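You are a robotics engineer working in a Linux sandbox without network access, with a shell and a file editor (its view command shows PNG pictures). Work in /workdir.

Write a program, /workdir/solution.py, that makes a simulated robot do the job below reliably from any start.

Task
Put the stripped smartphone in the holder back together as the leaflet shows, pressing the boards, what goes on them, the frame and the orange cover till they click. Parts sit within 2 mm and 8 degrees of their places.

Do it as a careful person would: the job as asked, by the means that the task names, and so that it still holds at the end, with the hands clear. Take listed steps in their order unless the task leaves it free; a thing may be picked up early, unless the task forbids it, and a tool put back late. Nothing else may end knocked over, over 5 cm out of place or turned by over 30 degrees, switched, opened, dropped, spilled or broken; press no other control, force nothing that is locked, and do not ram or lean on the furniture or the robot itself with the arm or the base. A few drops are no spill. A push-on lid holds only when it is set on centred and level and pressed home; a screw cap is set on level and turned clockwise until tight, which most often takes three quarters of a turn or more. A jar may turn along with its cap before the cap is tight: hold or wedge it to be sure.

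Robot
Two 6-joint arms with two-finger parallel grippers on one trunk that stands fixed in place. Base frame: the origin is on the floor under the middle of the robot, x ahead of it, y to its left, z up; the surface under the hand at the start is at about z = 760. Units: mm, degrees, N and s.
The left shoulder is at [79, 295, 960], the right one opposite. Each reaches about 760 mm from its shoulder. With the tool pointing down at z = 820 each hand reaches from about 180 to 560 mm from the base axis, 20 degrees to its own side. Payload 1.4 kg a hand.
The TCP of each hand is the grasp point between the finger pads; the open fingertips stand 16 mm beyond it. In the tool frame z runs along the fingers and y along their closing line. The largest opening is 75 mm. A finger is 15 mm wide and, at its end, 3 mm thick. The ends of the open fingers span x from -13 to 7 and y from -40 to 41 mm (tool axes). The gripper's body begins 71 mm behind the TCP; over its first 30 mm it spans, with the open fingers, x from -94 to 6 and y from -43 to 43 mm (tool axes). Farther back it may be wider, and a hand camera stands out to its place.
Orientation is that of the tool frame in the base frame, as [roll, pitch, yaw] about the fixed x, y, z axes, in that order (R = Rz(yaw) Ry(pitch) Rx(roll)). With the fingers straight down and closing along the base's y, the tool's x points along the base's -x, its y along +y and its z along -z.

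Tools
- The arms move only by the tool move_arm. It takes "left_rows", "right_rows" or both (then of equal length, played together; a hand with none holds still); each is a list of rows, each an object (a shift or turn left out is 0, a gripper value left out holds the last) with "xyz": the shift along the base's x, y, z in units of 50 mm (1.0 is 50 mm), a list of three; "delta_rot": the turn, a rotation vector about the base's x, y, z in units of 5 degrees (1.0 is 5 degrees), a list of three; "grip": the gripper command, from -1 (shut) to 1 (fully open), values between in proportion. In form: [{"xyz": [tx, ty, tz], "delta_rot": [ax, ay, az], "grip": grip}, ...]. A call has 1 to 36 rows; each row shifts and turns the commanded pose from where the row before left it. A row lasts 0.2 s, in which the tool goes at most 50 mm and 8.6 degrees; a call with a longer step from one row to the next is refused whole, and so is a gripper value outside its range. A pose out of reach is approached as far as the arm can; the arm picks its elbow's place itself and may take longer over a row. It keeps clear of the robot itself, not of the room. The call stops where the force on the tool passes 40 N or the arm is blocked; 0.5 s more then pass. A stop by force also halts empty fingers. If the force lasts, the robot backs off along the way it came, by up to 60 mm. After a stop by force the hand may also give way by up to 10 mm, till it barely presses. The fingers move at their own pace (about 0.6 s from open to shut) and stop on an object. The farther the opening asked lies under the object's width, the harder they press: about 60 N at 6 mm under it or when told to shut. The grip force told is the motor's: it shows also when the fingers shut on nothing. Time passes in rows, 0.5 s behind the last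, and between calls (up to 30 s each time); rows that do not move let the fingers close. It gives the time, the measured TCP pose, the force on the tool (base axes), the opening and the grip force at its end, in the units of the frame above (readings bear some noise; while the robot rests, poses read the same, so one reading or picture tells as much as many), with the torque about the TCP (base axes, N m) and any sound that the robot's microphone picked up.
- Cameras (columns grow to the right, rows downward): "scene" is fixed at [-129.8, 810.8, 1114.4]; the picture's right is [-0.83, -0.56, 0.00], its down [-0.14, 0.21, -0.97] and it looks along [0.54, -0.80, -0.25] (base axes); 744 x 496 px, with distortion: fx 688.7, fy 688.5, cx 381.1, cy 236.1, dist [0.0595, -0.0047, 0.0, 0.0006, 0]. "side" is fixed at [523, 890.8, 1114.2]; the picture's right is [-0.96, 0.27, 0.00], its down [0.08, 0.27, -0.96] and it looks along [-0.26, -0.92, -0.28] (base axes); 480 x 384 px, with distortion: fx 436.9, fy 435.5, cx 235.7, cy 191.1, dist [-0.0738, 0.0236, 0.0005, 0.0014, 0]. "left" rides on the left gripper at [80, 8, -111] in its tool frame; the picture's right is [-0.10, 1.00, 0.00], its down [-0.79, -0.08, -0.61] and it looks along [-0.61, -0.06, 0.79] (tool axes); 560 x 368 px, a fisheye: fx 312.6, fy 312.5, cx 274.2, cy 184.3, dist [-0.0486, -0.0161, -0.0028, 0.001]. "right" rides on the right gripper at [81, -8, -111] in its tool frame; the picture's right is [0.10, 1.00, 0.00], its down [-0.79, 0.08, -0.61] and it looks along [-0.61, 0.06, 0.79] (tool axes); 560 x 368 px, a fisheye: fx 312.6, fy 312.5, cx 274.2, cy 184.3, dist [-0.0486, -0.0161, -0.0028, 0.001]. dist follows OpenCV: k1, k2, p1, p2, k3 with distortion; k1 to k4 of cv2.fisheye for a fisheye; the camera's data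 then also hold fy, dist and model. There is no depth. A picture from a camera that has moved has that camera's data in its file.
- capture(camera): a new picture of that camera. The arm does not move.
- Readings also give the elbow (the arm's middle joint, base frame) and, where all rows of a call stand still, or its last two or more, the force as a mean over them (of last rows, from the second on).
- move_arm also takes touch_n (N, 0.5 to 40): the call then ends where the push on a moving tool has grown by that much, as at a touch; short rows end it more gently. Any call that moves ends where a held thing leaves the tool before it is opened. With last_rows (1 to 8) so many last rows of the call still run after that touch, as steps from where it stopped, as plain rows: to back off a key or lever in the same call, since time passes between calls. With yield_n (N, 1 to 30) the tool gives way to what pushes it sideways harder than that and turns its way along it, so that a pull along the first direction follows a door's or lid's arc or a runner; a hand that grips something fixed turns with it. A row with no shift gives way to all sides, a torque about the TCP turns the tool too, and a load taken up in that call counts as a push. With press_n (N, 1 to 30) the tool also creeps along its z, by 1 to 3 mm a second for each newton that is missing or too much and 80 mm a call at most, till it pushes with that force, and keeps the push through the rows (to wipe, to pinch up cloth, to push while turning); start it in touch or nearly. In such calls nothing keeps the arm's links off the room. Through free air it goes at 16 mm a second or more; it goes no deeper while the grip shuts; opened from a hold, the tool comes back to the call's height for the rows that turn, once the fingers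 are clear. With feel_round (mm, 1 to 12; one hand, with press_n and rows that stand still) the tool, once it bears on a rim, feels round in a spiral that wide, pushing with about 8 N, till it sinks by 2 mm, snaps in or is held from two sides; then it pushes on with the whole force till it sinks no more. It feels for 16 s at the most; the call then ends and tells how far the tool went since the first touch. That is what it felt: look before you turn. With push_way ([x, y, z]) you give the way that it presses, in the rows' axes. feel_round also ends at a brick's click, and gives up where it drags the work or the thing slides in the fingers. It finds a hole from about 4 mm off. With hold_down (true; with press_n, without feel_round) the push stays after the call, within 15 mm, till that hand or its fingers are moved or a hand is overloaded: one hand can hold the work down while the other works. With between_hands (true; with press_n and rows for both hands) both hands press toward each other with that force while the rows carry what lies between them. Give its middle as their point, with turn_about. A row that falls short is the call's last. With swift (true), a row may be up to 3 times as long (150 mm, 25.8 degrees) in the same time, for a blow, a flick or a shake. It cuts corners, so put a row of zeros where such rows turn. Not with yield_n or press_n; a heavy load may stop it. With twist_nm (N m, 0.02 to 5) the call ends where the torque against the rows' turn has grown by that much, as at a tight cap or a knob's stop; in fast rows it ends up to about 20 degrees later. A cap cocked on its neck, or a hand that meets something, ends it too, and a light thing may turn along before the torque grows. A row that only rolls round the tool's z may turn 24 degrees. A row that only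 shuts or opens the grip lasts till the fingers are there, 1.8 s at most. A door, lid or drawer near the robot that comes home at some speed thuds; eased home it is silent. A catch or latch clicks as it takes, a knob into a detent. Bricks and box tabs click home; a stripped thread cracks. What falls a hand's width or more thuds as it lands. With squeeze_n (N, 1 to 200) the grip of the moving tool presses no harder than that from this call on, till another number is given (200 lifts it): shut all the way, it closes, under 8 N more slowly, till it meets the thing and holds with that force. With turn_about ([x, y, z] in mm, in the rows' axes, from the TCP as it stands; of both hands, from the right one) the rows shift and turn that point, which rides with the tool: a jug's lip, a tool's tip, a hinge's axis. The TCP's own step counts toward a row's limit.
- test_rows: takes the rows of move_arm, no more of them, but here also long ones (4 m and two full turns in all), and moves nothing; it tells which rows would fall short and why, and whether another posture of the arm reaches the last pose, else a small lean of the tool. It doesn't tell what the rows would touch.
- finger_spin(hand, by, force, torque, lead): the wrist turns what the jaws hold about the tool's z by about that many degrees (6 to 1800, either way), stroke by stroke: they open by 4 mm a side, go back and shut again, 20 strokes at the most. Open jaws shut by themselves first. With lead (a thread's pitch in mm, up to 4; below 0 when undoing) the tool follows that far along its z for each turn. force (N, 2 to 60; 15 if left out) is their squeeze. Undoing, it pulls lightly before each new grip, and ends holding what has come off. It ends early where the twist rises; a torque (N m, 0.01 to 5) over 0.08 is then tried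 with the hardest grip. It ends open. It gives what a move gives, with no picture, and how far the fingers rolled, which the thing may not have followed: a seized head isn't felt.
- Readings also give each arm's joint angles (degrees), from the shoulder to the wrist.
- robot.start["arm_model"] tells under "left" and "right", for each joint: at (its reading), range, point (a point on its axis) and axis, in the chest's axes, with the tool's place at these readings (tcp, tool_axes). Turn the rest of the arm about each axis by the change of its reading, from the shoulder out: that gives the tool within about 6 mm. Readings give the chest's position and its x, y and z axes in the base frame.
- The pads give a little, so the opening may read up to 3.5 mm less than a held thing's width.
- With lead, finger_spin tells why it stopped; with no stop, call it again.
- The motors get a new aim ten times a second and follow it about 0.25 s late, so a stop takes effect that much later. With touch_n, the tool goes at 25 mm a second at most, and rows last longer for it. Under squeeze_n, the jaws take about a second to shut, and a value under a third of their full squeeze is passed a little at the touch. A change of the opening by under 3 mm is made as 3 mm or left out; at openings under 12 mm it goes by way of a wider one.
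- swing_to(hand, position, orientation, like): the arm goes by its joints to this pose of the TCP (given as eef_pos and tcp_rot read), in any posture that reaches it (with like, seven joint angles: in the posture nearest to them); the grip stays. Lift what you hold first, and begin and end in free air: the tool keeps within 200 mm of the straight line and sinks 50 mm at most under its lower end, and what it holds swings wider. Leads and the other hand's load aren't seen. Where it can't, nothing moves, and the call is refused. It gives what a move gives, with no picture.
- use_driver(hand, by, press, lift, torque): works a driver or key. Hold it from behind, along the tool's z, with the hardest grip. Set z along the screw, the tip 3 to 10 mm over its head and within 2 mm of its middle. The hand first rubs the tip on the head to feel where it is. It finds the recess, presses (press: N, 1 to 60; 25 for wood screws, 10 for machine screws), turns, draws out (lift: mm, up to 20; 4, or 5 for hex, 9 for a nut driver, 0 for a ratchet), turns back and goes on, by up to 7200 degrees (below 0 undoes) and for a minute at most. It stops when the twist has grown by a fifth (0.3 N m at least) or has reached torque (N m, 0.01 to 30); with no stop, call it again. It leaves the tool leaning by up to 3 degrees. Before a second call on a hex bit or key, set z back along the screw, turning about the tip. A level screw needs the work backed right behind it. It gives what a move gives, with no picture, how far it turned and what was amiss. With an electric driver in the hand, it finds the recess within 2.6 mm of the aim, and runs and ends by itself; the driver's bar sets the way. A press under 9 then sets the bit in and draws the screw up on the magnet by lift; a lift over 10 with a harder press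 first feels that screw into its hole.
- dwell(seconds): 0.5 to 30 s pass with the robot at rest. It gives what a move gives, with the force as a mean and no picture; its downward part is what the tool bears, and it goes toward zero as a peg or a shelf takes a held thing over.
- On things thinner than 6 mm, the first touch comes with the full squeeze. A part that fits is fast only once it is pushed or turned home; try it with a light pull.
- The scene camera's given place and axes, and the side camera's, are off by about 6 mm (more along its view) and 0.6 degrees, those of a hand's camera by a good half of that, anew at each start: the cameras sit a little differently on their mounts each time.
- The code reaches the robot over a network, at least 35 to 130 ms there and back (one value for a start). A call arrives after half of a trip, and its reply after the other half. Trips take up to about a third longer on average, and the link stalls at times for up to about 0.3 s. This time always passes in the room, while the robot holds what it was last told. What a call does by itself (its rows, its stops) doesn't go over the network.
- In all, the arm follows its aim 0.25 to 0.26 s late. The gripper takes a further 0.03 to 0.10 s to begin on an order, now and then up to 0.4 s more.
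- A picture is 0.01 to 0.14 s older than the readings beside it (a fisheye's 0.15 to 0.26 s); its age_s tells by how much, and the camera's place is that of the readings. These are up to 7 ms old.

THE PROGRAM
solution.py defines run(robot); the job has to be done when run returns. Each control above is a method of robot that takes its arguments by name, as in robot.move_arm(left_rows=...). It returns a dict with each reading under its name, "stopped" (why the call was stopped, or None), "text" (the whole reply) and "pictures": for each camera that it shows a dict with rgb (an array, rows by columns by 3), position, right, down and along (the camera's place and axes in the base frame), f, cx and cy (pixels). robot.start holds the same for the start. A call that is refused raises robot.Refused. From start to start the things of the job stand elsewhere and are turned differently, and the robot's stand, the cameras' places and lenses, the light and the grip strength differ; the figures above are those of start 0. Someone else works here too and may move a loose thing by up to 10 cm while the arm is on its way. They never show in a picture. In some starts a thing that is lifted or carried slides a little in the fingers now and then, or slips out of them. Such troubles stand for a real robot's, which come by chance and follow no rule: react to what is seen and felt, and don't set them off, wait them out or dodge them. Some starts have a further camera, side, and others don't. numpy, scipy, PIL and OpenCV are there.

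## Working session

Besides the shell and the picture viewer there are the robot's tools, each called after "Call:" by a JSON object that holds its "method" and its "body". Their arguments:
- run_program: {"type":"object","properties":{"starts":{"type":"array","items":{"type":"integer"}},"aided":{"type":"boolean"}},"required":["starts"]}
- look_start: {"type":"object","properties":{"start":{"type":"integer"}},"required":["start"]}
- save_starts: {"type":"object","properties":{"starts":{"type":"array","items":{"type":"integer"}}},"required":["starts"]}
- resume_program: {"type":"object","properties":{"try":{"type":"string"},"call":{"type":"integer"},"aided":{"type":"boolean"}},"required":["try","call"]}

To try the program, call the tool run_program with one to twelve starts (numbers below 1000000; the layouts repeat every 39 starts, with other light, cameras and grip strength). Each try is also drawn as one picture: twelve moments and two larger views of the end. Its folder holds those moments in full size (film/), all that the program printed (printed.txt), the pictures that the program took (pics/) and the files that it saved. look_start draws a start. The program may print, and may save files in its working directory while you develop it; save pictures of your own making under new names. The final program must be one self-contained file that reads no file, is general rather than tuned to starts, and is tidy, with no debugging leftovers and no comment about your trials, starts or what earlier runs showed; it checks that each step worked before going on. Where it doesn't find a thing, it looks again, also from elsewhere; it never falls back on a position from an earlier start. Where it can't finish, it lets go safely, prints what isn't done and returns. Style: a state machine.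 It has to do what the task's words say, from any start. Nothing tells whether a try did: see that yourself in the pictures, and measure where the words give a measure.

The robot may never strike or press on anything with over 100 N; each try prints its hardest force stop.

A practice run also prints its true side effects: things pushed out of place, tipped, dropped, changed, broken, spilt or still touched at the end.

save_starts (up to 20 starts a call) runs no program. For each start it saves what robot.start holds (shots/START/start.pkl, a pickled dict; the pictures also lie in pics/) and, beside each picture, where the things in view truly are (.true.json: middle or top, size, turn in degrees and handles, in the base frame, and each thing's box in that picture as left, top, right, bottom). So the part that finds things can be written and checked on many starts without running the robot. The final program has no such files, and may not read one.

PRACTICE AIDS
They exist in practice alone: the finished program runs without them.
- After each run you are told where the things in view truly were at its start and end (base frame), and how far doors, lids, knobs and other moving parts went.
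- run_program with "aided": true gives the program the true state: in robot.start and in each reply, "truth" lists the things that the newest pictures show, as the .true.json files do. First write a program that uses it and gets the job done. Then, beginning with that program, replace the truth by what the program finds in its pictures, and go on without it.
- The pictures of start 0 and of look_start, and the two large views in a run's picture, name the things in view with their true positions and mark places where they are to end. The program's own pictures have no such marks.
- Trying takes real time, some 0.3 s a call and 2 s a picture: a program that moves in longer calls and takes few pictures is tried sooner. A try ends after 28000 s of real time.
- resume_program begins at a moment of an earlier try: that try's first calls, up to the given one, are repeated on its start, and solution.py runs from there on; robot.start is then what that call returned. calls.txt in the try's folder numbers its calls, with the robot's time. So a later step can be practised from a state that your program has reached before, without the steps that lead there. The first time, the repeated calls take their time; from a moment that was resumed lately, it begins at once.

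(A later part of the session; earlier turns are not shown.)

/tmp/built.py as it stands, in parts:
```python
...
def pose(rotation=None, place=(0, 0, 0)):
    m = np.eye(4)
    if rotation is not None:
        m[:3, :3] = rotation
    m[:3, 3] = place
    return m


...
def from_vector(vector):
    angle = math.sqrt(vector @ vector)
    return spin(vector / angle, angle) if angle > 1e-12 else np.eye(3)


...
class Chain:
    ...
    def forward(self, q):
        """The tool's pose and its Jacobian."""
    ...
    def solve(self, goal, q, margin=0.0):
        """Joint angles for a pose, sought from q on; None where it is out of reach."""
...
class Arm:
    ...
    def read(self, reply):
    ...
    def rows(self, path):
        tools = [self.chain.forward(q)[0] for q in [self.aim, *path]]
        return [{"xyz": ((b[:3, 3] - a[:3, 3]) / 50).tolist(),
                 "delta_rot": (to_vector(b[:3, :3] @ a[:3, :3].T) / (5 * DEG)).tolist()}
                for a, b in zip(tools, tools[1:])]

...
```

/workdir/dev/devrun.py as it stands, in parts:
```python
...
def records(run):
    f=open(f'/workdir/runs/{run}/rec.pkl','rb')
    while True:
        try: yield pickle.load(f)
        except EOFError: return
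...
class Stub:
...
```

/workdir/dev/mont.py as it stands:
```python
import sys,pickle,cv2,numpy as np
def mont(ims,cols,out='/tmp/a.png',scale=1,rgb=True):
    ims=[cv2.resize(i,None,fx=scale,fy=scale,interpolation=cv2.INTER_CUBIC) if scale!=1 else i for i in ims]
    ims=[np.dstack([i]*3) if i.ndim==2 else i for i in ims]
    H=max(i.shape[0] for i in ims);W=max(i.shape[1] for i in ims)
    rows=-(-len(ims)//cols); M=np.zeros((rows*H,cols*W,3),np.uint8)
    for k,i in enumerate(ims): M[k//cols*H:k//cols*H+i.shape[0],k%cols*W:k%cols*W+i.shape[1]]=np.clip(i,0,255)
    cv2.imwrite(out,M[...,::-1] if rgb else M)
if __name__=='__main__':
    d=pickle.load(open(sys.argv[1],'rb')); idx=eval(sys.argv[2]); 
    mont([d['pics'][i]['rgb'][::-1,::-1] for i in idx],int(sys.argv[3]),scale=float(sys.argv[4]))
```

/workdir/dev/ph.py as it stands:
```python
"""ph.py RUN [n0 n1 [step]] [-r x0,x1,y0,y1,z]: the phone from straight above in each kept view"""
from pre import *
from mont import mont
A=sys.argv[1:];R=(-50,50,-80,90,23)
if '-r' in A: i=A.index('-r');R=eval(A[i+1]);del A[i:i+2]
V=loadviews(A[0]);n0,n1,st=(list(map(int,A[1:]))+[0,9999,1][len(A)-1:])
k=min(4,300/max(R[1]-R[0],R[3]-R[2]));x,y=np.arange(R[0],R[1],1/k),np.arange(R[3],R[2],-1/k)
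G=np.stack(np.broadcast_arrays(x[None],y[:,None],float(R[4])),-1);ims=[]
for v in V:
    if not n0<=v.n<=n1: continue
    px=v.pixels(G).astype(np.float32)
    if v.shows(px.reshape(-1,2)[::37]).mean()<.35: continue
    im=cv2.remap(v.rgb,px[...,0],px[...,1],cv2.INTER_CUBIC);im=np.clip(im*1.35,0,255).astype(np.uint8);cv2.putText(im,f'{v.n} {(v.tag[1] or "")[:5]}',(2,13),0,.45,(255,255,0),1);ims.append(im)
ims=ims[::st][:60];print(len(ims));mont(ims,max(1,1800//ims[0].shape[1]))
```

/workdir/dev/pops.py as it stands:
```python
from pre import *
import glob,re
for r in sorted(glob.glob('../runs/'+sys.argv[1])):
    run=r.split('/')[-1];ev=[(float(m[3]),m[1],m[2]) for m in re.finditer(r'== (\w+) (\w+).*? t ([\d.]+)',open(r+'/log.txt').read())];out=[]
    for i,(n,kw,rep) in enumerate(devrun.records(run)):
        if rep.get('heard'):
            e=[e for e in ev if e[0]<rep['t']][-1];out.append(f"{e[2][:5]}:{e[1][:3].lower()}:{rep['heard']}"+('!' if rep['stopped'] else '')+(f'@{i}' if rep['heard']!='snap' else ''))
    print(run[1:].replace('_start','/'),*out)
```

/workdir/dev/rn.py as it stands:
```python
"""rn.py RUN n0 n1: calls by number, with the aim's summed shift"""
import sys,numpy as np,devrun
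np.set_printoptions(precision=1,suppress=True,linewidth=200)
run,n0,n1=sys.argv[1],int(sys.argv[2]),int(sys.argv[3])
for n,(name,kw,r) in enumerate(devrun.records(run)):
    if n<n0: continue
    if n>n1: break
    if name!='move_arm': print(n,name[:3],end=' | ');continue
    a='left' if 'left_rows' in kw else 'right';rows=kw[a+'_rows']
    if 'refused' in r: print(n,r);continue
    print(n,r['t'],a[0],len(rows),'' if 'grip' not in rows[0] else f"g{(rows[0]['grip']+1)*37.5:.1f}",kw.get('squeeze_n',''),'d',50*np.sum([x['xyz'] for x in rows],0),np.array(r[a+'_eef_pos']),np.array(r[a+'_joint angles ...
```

```bash
cd /workdir/dev; cat > bias.py <<'E'
"""bias.py RUN..: reading less summed command, at the calls that only move the fingers, and over each release"""
import sys,numpy as np,devrun
from scipy.spatial.transform import Rotation as R
np.set_printoptions(precision=1,suppress=True,linewidth=200)
for run in sys.argv[1:]:
    aim={};H=[];print(run)
    for n,(name,kw,r) in enumerate(devrun.records(run)):
        if name=='start': aim={a:np.array(r[a+'_eef_pos']) for a in('left','right')};continue
        if name!='move_arm' or 'refused' in r: continue
        a='left' if 'left_rows' in kw else 'right';rows=kw[a+'_rows'];d=50*np.sum([x['xyz'] for x in rows],0);p=np.array(r[a+'_eef_pos'])
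        aim[a]=p.copy() if r['stopped'] else aim[a]+d
        H.append((n,p,p-aim[a],np.array(r[a+'_force']),r['stopped'],d))
        if kw.get('squeeze_n')==10 and len(H)>5 and H[-3][5][2]>8:
            print(' ',n,a[0],f"x{p[0]:.0f} elbow {r[a+'_joint angles'][3]:.0f}",'ease d',H[-3][5][2].round(),'rise',*[(h[1]-H[-4][1])[[0,2]] for h in H[-3:]],'off aim',H[-1][2],'Fz',H[-4][3][2])
E
python bias.py 029_start156 029_start174 029_start192 | cut -c1-130
```

```text
029_start156
  74 l x479 elbow 82 ease d 18.0 rise [0.2 1.1] [0.5 1.4] [0.5 1.5] off aim [-1.2  0.7  1.2] Fz 6.3
  120 l x443 elbow 94 ease d 17.0 rise [0.6 1.2] [1.2 1.3] [-0.6  1.1] off aim [-2.   1.4 -3.1] Fz 4.2
  170 l x462 elbow 76 ease d 16.0 rise [1.  1.6] [1.4 1.9] [3.7 4.5] off aim [1.5 0.2 1.2] Fz 4.9
  217 r x477 elbow 51 ease d 21.0 rise [0.3 1.5] [0.8 2.5] [1.2 2.7] off aim [ 0.7 -1.1 -1.1] Fz 4.5
  262 r x460 elbow 60 ease d 73.0 rise [1.6 4.5] [1.9 5.3] [1.8 5.5] off aim [-1.9 -0.  -3.9] Fz 19.1
  309 l x459 elbow 86 ease d 66.0 rise [4.6 6.3] [4.4 6.8] [5.  6.7] off aim [-1.5  0.9 -3.6] Fz 20.0
  367 l x474 elbow 49 ease d 20.0 rise [0.3 1.9] [1.1 3.1] [3.4 3. ] off aim [-2.6  1.3 -3.7] Fz 4.2
  424 l x450 elbow 59 ease d 18.0 rise [0.5 3.4] [2. 6.] [2.4 6. ] off aim [-0.2  0.2 -0.9] Fz 3.9
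  505 l x470 elbow 60 ease d 70.0 rise [1.1 5.2] [0.1 5. ] [0.3 5.1] off aim [-2.9 -1.8 -4.4] Fz 22.1
  573 l x447 elbow 66 ease d 63.0 rise [1.  4.5] [0.6 4.9] [0.3 5. ] off aim [-1.6  0.5 -2.6] Fz 20.8
  624 l x447 elbow 69 ease d 75.0 rise [3.9 6.6] [5.3 8.8] [4.3 8.8] off aim [-2.2  0.1 -3.4] Fz 21.2
  665 r x459 elbow 61 ease d 23.0 rise [0.3 1.7] [0.5 1.8] [0.5 1.5] off aim [-0.9 -2.1 -3.9] Fz 6.6
  773 l x463 elbow 57 ease d 68.0 rise [0.3 5.6] [0.7 6.9] [2.3 7. ] off aim [ 0.3 -1.  -2.7] Fz 19.6
  821 l x459 elbow 57 ease d 68.0 rise [1.6 4.6] [2.  4.9] [2.4 4.9] off aim [-1.6  0.5 -7.4] Fz 19.3
  868 r x459 elbow 53 ease d 78.0 rise [1.7 4.7] [1.7 5.1] [1.5 5.2] off aim [ 0.1 -0.6 -3.2] Fz 19.8
029_start174
  66 l x574 elbow 44 ease d 35.0 rise [0.4 3.2] [1.4 5. ] [1.8 5.2] off aim [1.  0.8 0.5] Fz 6.9
  229 l x543 elbow 32 ease d 25.0 rise [0.8 1.7] [1.9 5.6] [3.3 6.9] off aim [ 1.3 -0.6  0.4] Fz 4.7
  344 l x559 elbow 43 ease d 30.0 rise [1.1 3.8] [2.4 4.7] [2.  6.8] off aim [-0.8  0.9 -1.8] Fz 5.0
  424 l x385 elbow 102 ease d 10.0 rise [0.2 0.8] [0.3 0.8] [0.4 0.9] off aim [-0.6  3.1 -3.6] Fz 3.1
  469 l x560 elbow 64 ease d 30.0 rise [1.3 1.5] [1.7 2. ] [1.9 2.3] off aim [-1.3 -0.1 -2.3] Fz 6.5
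  641 r x575 elbow 47 ease d 34.0 rise [0.1 2.6] [-0.1  2.3] [0.  2.5] off aim [-0.6 -0.8 -1.7] Fz 4.4
  795 l x570 elbow 62 ease d 37.0 rise [1.9 2.1] [2.  2.4] [2.6 2.7] off aim [-2.1  1.1 -5.1] Fz 7.3
  931 l x549 elbow 56 ease d 31.0 rise [1.4 2. ] [1.5 3.5] [2.5 3.2] off aim [ -6.8   3.3 -10. ] Fz 5.0
  1319 r x556 elbow 59 ease d 31.0 rise [1.  1.5] [1.7 2.5] [1.6 2. ] off aim [ -4.   -2.6 -11.3] Fz 5.1
029_start192
  56 r x492 elbow 93 ease d 10.0 rise [0.2 0.6] [0.3 0.9] [0.7 0.9] off aim [-1.  -2.2 -2.8] Fz 2.5
  130 l x626 elbow 46 ease d 40.0 rise [1.3 3.5] [1.1 5.1] [2.  3.9] off aim [-0.2 -1.7 -1.3] Fz 4.3
  208 l x597 elbow 63 ease d 36.0 rise [5.2 6.6] [6.3 7.4] [7.2 8.7] off aim [-0.8 -0.1 -0.7] Fz 7.7
  392 l x605 elbow 58 ease d 38.0 rise [1.5 2.9] [1.8 3.1] [2.  3.7] off aim [0.  2.2 2.7] Fz 6.4
  491 r x622 elbow 58 ease d 40.0 rise [1.  2.9] [1.1 3.6] [2.3 5.7] off aim [ 1.9 -1.9  1.1] Fz 3.9
  923 l x625 elbow 33 ease d 42.0 rise [2.4 6.4] [ 4.7 14.7] [4.7 9.1] off aim [-7.1  0.9 -9.5] Fz 4.3
  1261 l x595 elbow 54 ease d 40.0 rise [0.2 2.5] [1.3 3.3] [0.4 2.7] off aim [-11.3  -0.3 -12.7] Fz 4.4
```

```bash
cd /workdir/dev; f(){ ./lg $1 "$2" $3 | grep -vE "near share|opened|== PLAN|spot|held share|found|bench share|^ q|at grasp|shut" | cut -c1-100; echo ----; }; f 029_start192 'INSERT sim' 110 | head -75; python ph.py 029_start192 640 1400 7 -r '(-50,50,-85,90,23)'
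```

```text
== INSERT sim reader t 954.2
 landed 8 [0.06 -0.43 2.76] -> [2.02 1.1 -0.21] yaw 0.5
 dragged 0 [-2.32 -1.25 -0.95 -0.44 0.82 1.05]
 dragged 1 [1.81]
 cornered [-1. 1.] [-3.61 -0.66 -0.46] yaw 0.8
 landed 6 [0.23 -0.06 2.19] -> [-0.26 0.69 0.38] yaw -0.4
 dragged 1 [-1.08 0.03 3.22]
 dragged 0 [-1.1 -0.69 -0.45 -0.15 0.62 1.27]
 cornered [-1. -1.] [-3.01 0.34 -0.25] yaw -0.4
 landed 6 [-0.05 0.15 3.65] -> [1.26 1.11 0.2 ] yaw 0.5
 dragged 0 [-2.42 -1.01 -0.68 -0.42 0.41 1.35]
 dragged 1 [1.37]
 cornered [-1. 1.] [-2.76 -0.82 -0.08] yaw 0.5
 landed 6 [0.11 0.04 3. ] -> [0.94 -3.19 -0.15] yaw -0.7
 landed 6 [-0.94 1.4 4.25] -> [0.38 -2.7 1.23] yaw -0.6
 landed 8 [-1.04 2.68 3.26] -> [0.63 -3. 0.1 ] yaw -0.9
 landed 5 [0.03 0.57 2.66] -> [0.58 1.25 0.37] yaw 0.2
 dragged 0 [-1.42 -0.43 0.54 0.85 1.15 1.9 ]
 dragged 1 [0.83 1.54 2.38]
 cornered [-1. 1.] [-2.35 -0.36 0.12] yaw 0.2
== LAY_DOWN sim reader t 1106.8
 hold ('left', 1, 0, 4) 3.0 (0, 0) False
== PICK sim reader t 1122.3
== INSERT sim reader t 1147.6
 landed 2 [0.04 0.21 3.63] -> [1.1 1.45 0.14] yaw 0.2
 dragged 0 [-1.1 -0.55 -0.25 0.51 1.03 2.03]
 dragged 1 [2.08]
 cornered [-1. 1.] [-2.44 -0.38 -0.19] yaw 0.4
 landed 8 [-0.32 0.3 3.03] -> [1.1 -1.08 2.38] yaw -0.5
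 slid 1 [-0.83 -0.22 10.61] [4.31 10.61]
 landed 4 [0.62 -0.48 2.48] -> [0.44 1.18 0.48] yaw 0.3
 dragged 0 [-0.44 -0.15 0.56 0.99 1.22 2.17]
 dragged 1 [1.64]
 cornered [-1. 1.] [-1.93 -0.6 0.2 ] yaw 0.4
 settled 0.23
 landed 2 [-0.03 0.11 2.98] -> [0. 0.66 -0.3 ] yaw -0.5
 dragged 1 [-1.11 -0.49 3.44]
 dragged 0 [0.35 1.4 1.4 1.68 2.98]
 cornered [-1. -1.] [-0.99 0.4 0.17] yaw -0.7
 level [0.4 -0.62 1.01 0.86 -0.98 0.38]
== CHECK sim reader t 1247.6
 check share 0.34 like 0.25 [-2.72 -0.47 -0.19 2.08 0.82 0.06]
== EXAMINE sim reader t 1253.5
 not here [10.46 22.31 23.16]
== SURVEY sim reader t 1264.7
== EXAMINE sim reader t 1303.1
 not here [-183.28 298.62 13.35]
== SURVEY sim reader t 1345.3
== EXAMINE sim reader t 1383.5
 examined sim reader 0.08 6.8 [-94.51 -75.97 6.8 0. 0. -3.35]
 hold ('left', 1, 0, 4) 3.0 (0, 0) False
== PICK sim reader t 1423.6
 missed -7.6 45.9 None
SKIP sim reader
----
19
```

View /tmp/a.png

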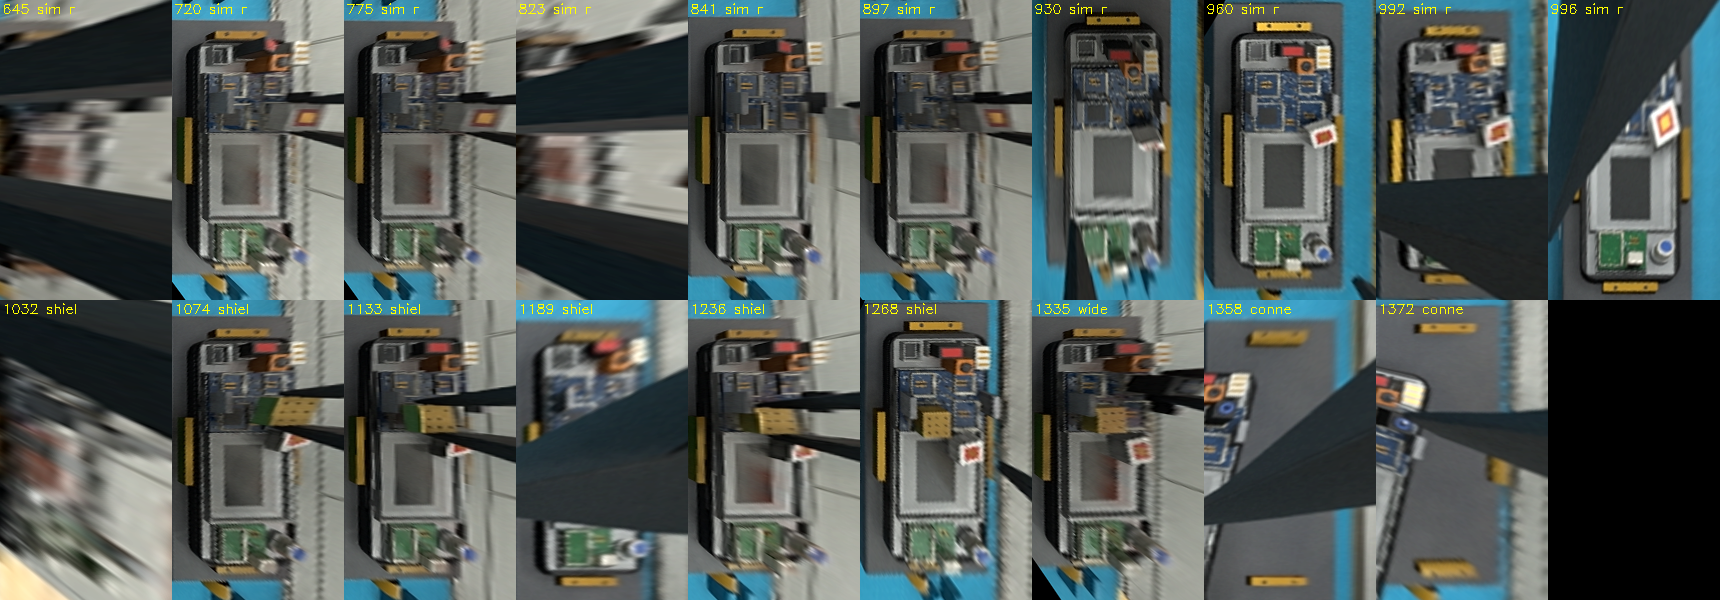

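```bash
cd /workdir/dev; python rn.py 029_start192 1335 1350 | tr -s ' '; ./lg 029_start192 'INSERT wide' 14 | cut -c1-100; python - <<'E'
import devrun,glob,collections
c=collections.Counter()
for d in glob.glob('/workdir/runs/029*'):
    for name,kw,r in devrun.records(d.split('/')[-1]):
        if r.get('stopped'): c[__import__('re').sub(r'\d+','#',r['stopped'])]+=1
for k,v in c.most_common(): print(v,k)
E
```

```text
1335 cap | 1336 1869.6 l 5 d [-11.9 3.7 -12.9] [614.1 26.2 807. ] [ 29. 66.9 45.6 32.3 106.7 26.2] F [-2.7 3.7 4.6] w 8.8 41.9 
1337 1870.8 l 3 d [17.5 17.9 5.7] [617.2 30.6 807.7] [ 28.5 66.8 45.9 31.9 106.8 26.2] F [ 2.9 -2.5 5.7] w 8.8 41.1 
1338 cap | 1339 1873.5 l 7 d [-96. 41.6 -98.5] [617.6 30.5 807.8] [ 28.6 65.7 48.4 29.5 107. 26.3] F [-7.5 4.5 -0.2] w 8.8 41.6 stopped in row 7 (left hand): the arm was blocked (hand on something o snap
1340 1874.3 l 1 2 d [0. 0. 0.] [617.5 30.3 808.1] [ 28.6 65.7 48.3 29.7 106.9 26.3] F [-9.1 4.6 -0.2] w 8.8 41.6 
1341 1875.1 l 1 d [-0.1 -0.2 0.3] [617.5 30.3 808.1] [ 28.6 65.7 48.3 29.7 106.9 26.3] F [-8.2 4.6 0.9] w 8.8 41.0 
1342 1875.9 l 1 d [0. 0. 0.] [617.5 30.3 808.1] [ 28.6 65.7 48.3 29.7 106.9 26.3] F [-8.6 5. -0.8] w 8.8 41.5 
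1343 1877.1 l 3 g12.5 10 d [0. 0. 0.] [617.4 28.2 808. ] [ 28.6 66.2 47.1 30.4 106.5 26.3] F [-5.3 2.8 0.2] w 12.8 0.0 
1344 1879.3 l 8 d [-0.1 -2. 17.8] [610.5 31.8 817. ] [ 28.5 66.2 44.1 36.1 106.1 26.4] F [-6.7 3.2 -0.7] w 12.8 0.0 
1345 1882.1 l 10 g75.0 d [-120.8 -106.3 -6.3] [489.6 -75.1 804.1] [40.9 60.1 56.2 35.4 90.3 4.1] F [-1.3 1.3 -0.5] w 75.0 0.1 
1346 1884.0 l 6 g75.0 d [ 7. -2.9 15.5] [496. -79.7 821.5] [40.7 57.9 57.4 33.4 89.7 4.1] F [ 5.4 -3.7 -0.8] w 75.0 0.0 
1347 cap | 1348 1886.9 l 10 g75.0 d [ 7.7 5. -0.4] [506. -72. 823.5] [ 36.4 64.3 44.2 45.6 70.3 -30.6] F [ 6.7 -5.2 -0.1] w 75.0 0.1 
1349 cap | 1350 1892.1 l 22 d [-234.3 413. 180.8] [ 273.5 337.3 1006.4] [-10.4 -3.5 101.7 80.4 89.2 -0.7] F [ 0.2 -0.1 0.3] w 75.0 0.1 
== INSERT wide camera t 1817.5
 q [28.03 64.91 45.25 33.75 106.18 26.46]
 held share 0.55 like 0.62 [-0.18 -0.03 0.11 0.06 -0.89 -0. ]
 landed 5 [-0.13 0.13 2.8 ] -> [0.35 -0.75 0.09] yaw 0.6
 dragged 0 [-0.68 -0.38 0.05 0.9 1.77 2.82]
 dragged 1 [-0.81 1.68]
 cornered [-1. 1.] [-1.87 -0.81 0.25] yaw 0.7
 held share 0.49 like 0.63 [-0.18 -0.14 0.11 0.14 -0.02 -0.04]
 landed 4 [-0.28 0.31 2.15] -> [0.31 -0.18 2.17] yaw -0.5
 dragged 1 [1. 3.56]
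 dragged 0 [1.14 1.25 1.81 1.9 2.99]
 cornered [-1. -1.] [-1.34 -0.1 0.32] yaw -0.6
 level [0.5 -0.33 0.9 0.91 -0.63 -0.09]
 pressed [-7.5 4.5 -0.2] True [0.9 0.74 -1.05]
32 stopped in row # (left hand): the arm was blocked (hand on something outside); the commanded pose is now the measured one
15 stopped in row # (left hand): the arm was blocked; the commanded pose is now the measured one
11 stopped in row # (right hand): the arm was blocked (hand on something outside); the commanded pose is now the measured one
6 stopped in row # (right hand): the arm was blocked; the commanded pose is now the measured one
2 stopped in row # (left hand): the held thing left the tool; the commanded pose is now the measured one
```

```bash
cd /workdir/dev; cat > wr.py <<'E'
"""wr.py RUN: joint torques from the wrench reading against the summed command less the reading"""
from pre import *
def series(run):
    out=[]
    for n,(name,kw,r) in enumerate(devrun.records(run)):
        if name=='start':
            stub=devrun.Stub(r);A={a:Arm(stub,a,Counter()) for a in('left','right')};C={a:A[a].chain.forward(A[a].q)[0] for a in A};stops=Counter();continue
        if name!='move_arm' or 'refused' in r: continue
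        a='left' if 'left_rows' in kw else 'right';arm=A[a];arm.read(r);rows=kw[a+'_rows']
        for x in rows: C[a]=pose(from_vector(np.array(x['delta_rot'])*5*DEG)@C[a][:3,:3],C[a][:3,3]+50*np.array(x['xyz']))
        T,J=arm.chain.forward(arm.q)
        if r['stopped']: C[a]=T;stops[a]+=1
        aim=arm.chain.solve(C[a],arm.q,-1.0)
        if aim is None: continue
        tau=-J.T@np.r_[r[a+'_force'],1000*np.array(r[a+'_ft_torque'])]
        still=np.abs([x['xyz'] for x in rows[-1:]]).max()<1e-6
        out.append((n,a=='left',stops[a],still,*((aim-arm.q)/DEG),*(tau/Arm.STIFFNESS/DEG),*(arm.q/DEG)))
    return np.array(out)
if __name__=='__main__':
  for run in sys.argv[1:]:
    D=series(run);print(run)
    for left in(1,0):
        for s in np.unique(D[D[:,1]==left,2]):
            m=(D[:,1]==left)&(D[:,2]==s)&(D[:,3]==1)&(np.abs(D[:,4:10]).max(1)<3)
            if m.sum()<8: continue
            x,y=D[m,4:10],D[m,10:16];print(' ',left,int(s),m.sum(),'slope',np.array([np.polyfit(x[:,j],y[:,j],1)[0] for j in range(6)]),'mean',(y-x).mean(0),'sd',(y-x).std(0))
E
python wr.py 029_start156 029_start192 029_start174; python - <<'E'
import devrun
R=list(devrun.records('029_start192'));print(R[1339][2]['text']);print(R[1341][2]['text'])
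E
```

```text
029_start156
  1 0 392 slope [0.34 0.46 0.31 1.21 0.7  0.73] mean [ 0.04  0.19  0.17 -0.23 -0.   -0.01] sd [0.22 0.56 0.74 3.83 0.56 0.52]
  0 0 107 slope [0.73 0.69 0.59 0.54 0.85 0.84] mean [ 0.02  0.21 -0.1   0.17  0.01 -0.01] sd [0.2  0.55 0.71 4.17 0.59 0.65]
029_start192
  1 0 195 slope [0.56 0.59 0.38 0.26 0.64 0.55] mean [ 0.09  0.02 -0.1  -0.26  0.1   0.13] sd [0.24 0.51 0.64 3.41 0.65 0.34]
  1 2 18 slope [0.97 0.67 0.55 0.31 1.02 1.18] mean [ 0.05  1.76 -1.4   1.67 -0.94  0.31] sd [0.27 0.65 0.67 4.07 0.55 0.37]
  1 4 11 slope [ 0.36  0.28 -0.9  -5.13 -0.54 -0.31] mean [ 0.23  1.18 -0.04 -0.51 -0.17 -0.27] sd [0.18 0.59 0.82 5.78 1.05 0.78]
  1 5 342 slope [0.67 0.78 0.43 1.11 0.79 0.09] mean [-0.07  0.66  0.12  1.84 -1.41  0.82] sd [0.33 0.61 0.85 4.1  0.79 0.62]
  1 6 27 slope [ 1.12  1.01  0.78  1.01  0.91 -0.23] mean [-0.25  0.73 -0.05  1.82 -0.99  0.7 ] sd [0.33 0.52 0.63 3.5  0.86 0.64]
  0 0 101 slope [0.79 0.49 0.73 1.03 0.88 0.49] mean [-0.09 -0.12 -0.21 -1.   -0.3  -0.05] sd [0.25 0.55 0.6  3.5  0.62 0.36]
  0 1 19 slope [0.91 1.1  0.99 0.88 0.66 0.33] mean [ 0.02  1.09 -0.13  0.69 -1.08  0.42] sd [0.31 0.5  0.39 2.24 0.85 0.32]
029_start174
  1 0 307 slope [0.79 0.77 0.36 1.35 0.92 0.53] mean [ 0.04  0.13  0.04 -0.27  0.09 -0.04] sd [0.28 0.5  0.77 3.53 0.74 0.65]
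  1 2 89 slope [0.27 0.63 0.08 1.31 0.54 0.54] mean [-0.13  0.19  1.64  0.56 -1.    0.07] sd [0.32 0.5  0.88 3.82 0.78 0.48]
  1 4 17 slope [0.65 0.81 0.26 1.31 1.22 1.82] mean [ 0.4   0.9  -0.5  -2.31  3.1   1.31] sd [0.56 0.54 0.99 4.22 1.06 0.89]
  1 8 15 slope [ 0.14  0.29  0.11 -1.48  0.03  0.53] mean [ 0.1   1.2   0.02  0.12 -0.15  0.  ] sd [0.24 0.6  0.68 3.72 0.6  0.19]
  1 10 53 slope [0.63 0.8  0.43 0.26 0.71 0.07] mean [-0.29  0.84  1.18  1.76 -1.69  0.38] sd [0.34 0.59 0.78 3.62 1.06 0.61]
  0 0 56 slope [0.29 0.27 0.21 0.55 0.85 0.25] mean [-0.02 -0.16  0.33 -0.91 -0.08  0.07] sd [0.27 0.62 0.73 3.16 0.59 0.42]
  0 1 41 slope [ 0.05  1.01  0.78 -0.96  0.17  0.86] mean [ 0.01  0.52  1.18  0.83  0.28 -0.44] sd [0.27 0.39 0.44 2.99 0.67 0.31]
  0 2 9 slope [-0.57 -0.54 -0.04  2.86 -0.54 -2.74] mean [ 0.23  0.53  0.88  1.22 -0.76 -0.02] sd [0.34 0.57 0.78 3.89 0.68 0.51]
  0 6 9 slope [ 0.25  0.2   0.07 -3.59 -0.22 -0.7 ] mean [-0.24  0.92  0.31 -0.37 -1.17  0.15] sd [0.53 0.36 0.57 2.91 1.55 0.27]
t: 1873.5
left_eef_pos: [617.6, 30.5, 807.8]
left_tcp_rot: [-176.2, 39.5, -175.3]
left_force: [-7.5, 4.5, -0.2]
left_ft_torque: [0.02, -0.07, 0.02]
left_width: 8.8
left_grasp_force: 41.6
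left_joint angles: [28.6, 65.7, 0.0, 48.4, 29.5, 107.0, 26.3]
left_elbow: [289.0, 175.0, 1069.2]
right_eef_pos: [271.6, -340.1, 997.3]
right_tcp_rot: [-180.0, 0.3, 170.3]
right_force: [0.0, 0.6, -0.9]
right_ft_torque: [0.04, -0.03, 0.02]
right_width: 75.0
right_grasp_force: 0.0
right_joint angles: [-10.6, -3.0, 0.0, 103.5, 79.2, 90.0, -0.9]
right_elbow: [66.2, -300.9, 1223.9]
left joints allow a turn about the tool's z of: [150.0, -90.0]
chest position: [0.1, 0.0, 959.9]
chest axes: [[1.0, 0.0001, 0.0], [-0.0001, 1.0, 0.0], [0.0, 0.0, 1.0]]
heard: snap
stops so far: 8
stopped in row 7 (left hand): the arm was blocked (hand on something outside); the commanded pose is now the measured one
t: 1875.1
left_eef_pos: [617.5, 30.3, 808.1]
left_tcp_rot: [-176.1, 39.4, -175.3]
left_force: [-8.2, 4.6, 0.9]
left_ft_torque: [0.04, -0.06, 0.01]
left_width: 8.8
left_grasp_force: 41.0
left_joint angles: [28.6, 65.7, 0.0, 48.3, 29.7, 106.9, 26.3]
left_elbow: [289.0, 175.0, 1069.2]
right_eef_pos: [271.6, -340.1, 997.3]
right_tcp_rot: [-180.0, 0.3, 170.3]
right_force: [0.7, -0.4, 0.1]
right_ft_torque: [0.01, -0.01, -0.01]
right_width: 75.0
right_grasp_force: 0.0
right_joint angles: [-10.6, -3.0, 0.0, 103.5, 79.2, 90.0, -0.9]
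right_elbow: [66.2, -300.9, 1223.9]
left joints allow a turn about the tool's z of: [150.0, -90.0]
chest position: [0.1, 0.0, 959.9]
chest axes: [[1.0, 0.0, 0.0], [0.0, 1.0, 0.0], [0.0, 0.0, 1.0]]
stops so far: 8
```

```bash
cd /workdir/dev; python - <<'E'
import devrun,numpy as np,glob
np.set_printoptions(precision=0,suppress=True,linewidth=200)
R=list(devrun.records('029_start192'));print(np.cumsum([x['xyz'] for x in R[1345][1]['left_rows']],0).T*50)
# aim error at stops against unstopped presses
from pre import *
np.set_printoptions(precision=0,suppress=True,linewidth=200)
S_,U=[],[]
for d in sorted(glob.glob('/workdir/runs/029*')):
    for n,(name,kw,r) in enumerate(devrun.records(d.split('/')[-1])):
        if name=='start': C={a:np.array(r[a+'_eef_pos']) for a in('left','right')};Q={a:np.zeros(3) for a in C};continue
        if name!='move_arm' or 'refused' in r: continue
        a='left' if 'left_rows' in kw else 'right';rows=kw[a+'_rows'];p=np.array(r[a+'_eef_pos'])
        cum=C[a]+50*np.cumsum([x['xyz'] for x in rows],0)
        if r['stopped']:
            k=int(r['stopped'].split()[3]);S_.append((round(np.linalg.norm(cum[k-1]-p)),k,len(rows),'snap' in str(r.get('heard')),'outside' in r['stopped']));C[a]=p
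        else:
            C[a]=cum[-1]
            if np.linalg.norm(C[a]-p)>70: U.append((round(np.linalg.norm(C[a]-p)),'snap' in str(r.get('heard'))))
print(sorted(S_));print(sorted(U)[-40:])
E
```

```text
[[  -0.  -18.  -37.  -57.  -78.  -99. -121. -121. -122. -121.]
 [   0.  -20.  -40.  -58.  -75.  -91. -106. -106. -110. -106.]
 [  12.   11.   11.   11.   11.   11.   12.   -6.    2.   -6.]]
[(8, 3, 20, False, False), (35, 1, 21, False, False), (98, 1, 11, False, True), (133, 6, 6, True, False), (135, 7, 7, True, True), (137, 7, 7, False, True), (138, 6, 6, False, True), (138, 6, 6, True, False), (141, 5, 5, False, True), (141, 6, 6, True, False), (141, 8, 8, False, True), (143, 6, 6, True, False), (143, 7, 7, True, True), (143, 7, 7, True, True), (143, 8, 8, False, True), (143, 8, 8, True, True), (144, 6, 6, False, True), (145, 6, 6, True, False), (145, 7, 7, False, False), (145, 7, 7, True, True), (146, 8, 8, True, True), (147, 6, 6, False, False), (147, 8, 8, False, True), (148, 8, 8, False, True), (150, 6, 6, False, True), (150, 6, 6, True, False), (151, 6, 6, True, False), (152, 6, 6, False, True), (155, 6, 6, True, False), (155, 8, 8, False, True), (155, 8, 8, True, True), (160, 6, 6, True, True), (162, 6, 6, True, False), (162, 6, 6, True, False), (163, 6, 6, True, False), (165, 6, 6, True, False), (167, 8, 8, True, True), (169, 8, 8, False, True), (171, 5, 5, False, True), (173, 8, 8, False, True), (175, 7, 7, False, False), (178, 5, 5, False, True), (178, 8, 8, True, True), (179, 7, 7, True, True), (179, 9, 9, True, True), (180, 5, 5, False, False), (180, 6, 6, True, False), (182, 6, 6, True, True), (186, 9, 9, True, True), (195, 8, 8, False, False), (198, 9, 9, False, True), (206, 10, 10, False, False), (210, 10, 10, False, True), (211, 10, 10, False, True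), (215, 9, 10, False, True), (217, 10, 10, False, True), (217, 10, 10, False, True), (218, 10, 10, False, True), (219, 9, 10, False, True), (220, 9, 10, False, True), (223, 9, 10, False, True), (234, 9, 10, False, True), (237, 9, 10, False, True), (255, 10, 11, False, False), (256, 10, 11, False, True), (257, 10, 11, False, False)]
[(104, False), (104, True), (107, False), (107, True), (109, True), (110, False), (110, False), (110, False), (110, True), (111, False), (111, False), (111, True), (112, False), (112, True), (114, True), (116, False), (116, False), (117, False), (117, True), (120, False), (122, True), (123, False), (123, False), (124, False), (124, True), (125, False), (126, False), (126, False), (126, True), (127, False), (127, True), (128, False), (130, True), (130, True), (131, False), (132, True), (132, True), (136, True), (152, False), (152, True)]
```

```bash
cd /workdir/dev; python rn.py 029_start156 258 263 | tr -s ' ' | cut -c1-150; python rn.py 029_start156 167 171 | tr -s ' '| cut -c1-150;  python pops.py '029*' | cut -c1-170; cat ed.py
```

```text
258 382.9 r 6 d [-26.8 -26.8 -58.5] [458.7 -18.8 802.2] [34.1 56.7 60.4 53.7 94.8 32.3] F [ 0.3 0.7 20.4] w 5.6 59.4 snap
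259 383.7 r 1 2 d [0. 0. 0.] [458.7 -18.8 802. ] [34.1 56.7 60.4 53.7 94.9 32.4] F [-1.4 0.1 19.1] w 6.5 6.5 
260 385.7 r 7 d [28.4 30. 72.7] [460.3 -18.3 806.5] [34. 56.3 60.1 53.9 94.7 32.3] F [3.1 2.6 1.5] w 6.5 6.3 
261 386.8 r 2 d [1.6 0.5 4.5] [460.6 -18.6 807.3] [33.9 56.3 60. 54.1 94.6 32.3] F [ 4.1 3.5 -1.4] w 6.5 6.3 
262 388.5 r 3 g10.0 10 d [0. 0. 0.] [460.5 -18.4 807.5] [34. 56.3 59.9 54.2 94.6 32.4] F [-1.2 -0.4 -0.2] w 10.5 0.0 
263 390.8 r 8 d [ 0.3 -0.3 19.1] [461.8 -17.5 828.5] [33.9 55.1 57.3 57.7 94.6 32.3] F [ 1.4 1. -0.4] w 10.5 0.2 
167 cap | 168 259.1 l 2 d [ 5.3 -1.2 15.9] [459.6 96.2 805.7] [ 30.8 48. 76.1 51.9 87. -60.5] F [ 3. -1.4 -0.5] w 12.7 42.4 
169 259.9 l 1 d [1. 1.4 1.6] [460. 95.8 806. ] [ 30.9 48. 76.1 51.8 87.1 -60.4] F [ 4.5 -3.5 0.1] w 12.7 42.2 
170 261.1 l 3 g16.4 10 d [0. 0. 0.] [462.3 95.8 808.6] [ 30.7 47.9 75.6 52.1 87.3 -60.5] F [ 1.2 -0.7 1.3] w 16.7 0.0 
171 263.4 l 8 d [ 2.9 -0.3 20.9] [464.5 95.1 826.6] [ 30.7 46.4 74. 54.6 87.3 -60.5] F [-0.2 1.3 -0.6] w 16.7 0.0 
29/156 charg:ins:snap logic:ins:snap sim:pre:snap shiel:pre:snap wide:ins:snap main:ins:snap louds:ins:snap link:pre:snap conne:ins:snap mid:ins:snap rear:ins:snap
29/162 charg:ins:snap logic:ins:snap sim:pre:snap shiel:pre:snap wide:ins:snap main:ins:snap louds:ins:snap link:pre:snap conne:ins:snap mid:ins:snap rear:pre:snap
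29/167 charg:ins:snap logic:ins:snap sim:pre:snap shiel:pre:snap wide:ins:snap main:ins:snap louds:ins:snap conne:ins:snap mid:ins:snap rear:ins:snap
29/169 charg:ins:snap logic:ins:snap sim:pre:snap shiel:pre:snap wide:ins:snap main:ins:snap louds:ins:snap link:pre:snap link:pre:pop@715 link:pre:snap link:pre:pop@730 
29/170 charg:ins:snap logic:ins:snap sim:pre:snap shiel:pre:snap wide:ins:snap main:ins:snap main:ins:pop@624 shiel:pre:snap louds:ins:snap link:pre:snap conne:ins:snap m
29/174 charg:ins:snap! logic:ins:snap! sim:pre:snap! shiel:pre:snap wide:ins:snap! main:ins:snap! louds:ins:snap! link:pre:snap! link:pre:pop@1373 link:pre:snap! link:pre
29/178 charg:ins:snap! logic:ins:snap! sim:pre:snap! shiel:pre:snap! wide:ins:snap! main:ins:snap louds:ins:snap louds:ins:pop@1101 louds:pre:snap link:pre:snap! conne:pr
29/180 charg:ins:snap
29/182 charg:ins:snap logic:ins:snap sim:pre:snap shiel:pre:snap wide:ins:snap main:ins:snap louds:ins:snap link:pre:snap conne:ins:snap mid:ins:snap rear:pre:snap
29/186 charg:ins:snap! logic:pre:snap! sim:pre:snap! wide:ins:snap! main:ins:snap! louds:ins:snap!
29/192 charg:ins:snap! logic:pre:snap! shiel:pre:snap! wide:ins:snap!
29/194 charg:ins:snap logic:ins:snap sim:pre:snap shiel:pre:snap wide:ins:snap main:ins:snap louds:ins:snap link:pre:snap conne:ins:snap mid:ins:snap rear:ins:snap!
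def sub(f,a,b):
    import glob
    f=glob.glob(f'/workdir/dev/src/{f}*')[0];s=open(f).read();assert s.count(a)==1,(f,s.count(a),a);open(f,'w').write(s.replace(a,b))
def cut(f,a,b,new=''):
    """replace from marker a up to (not including) marker b"""
    import glob
    f=glob.glob(f'/workdir/dev/src/{f}*')[0];s=open(f).read();assert s.count(a)==1,(f,s.count(a),a);i=s.index(a);j=s.index(b,i+1) if b else len(s);open(f,'w').write(s[:i]+new+s[j:])
```

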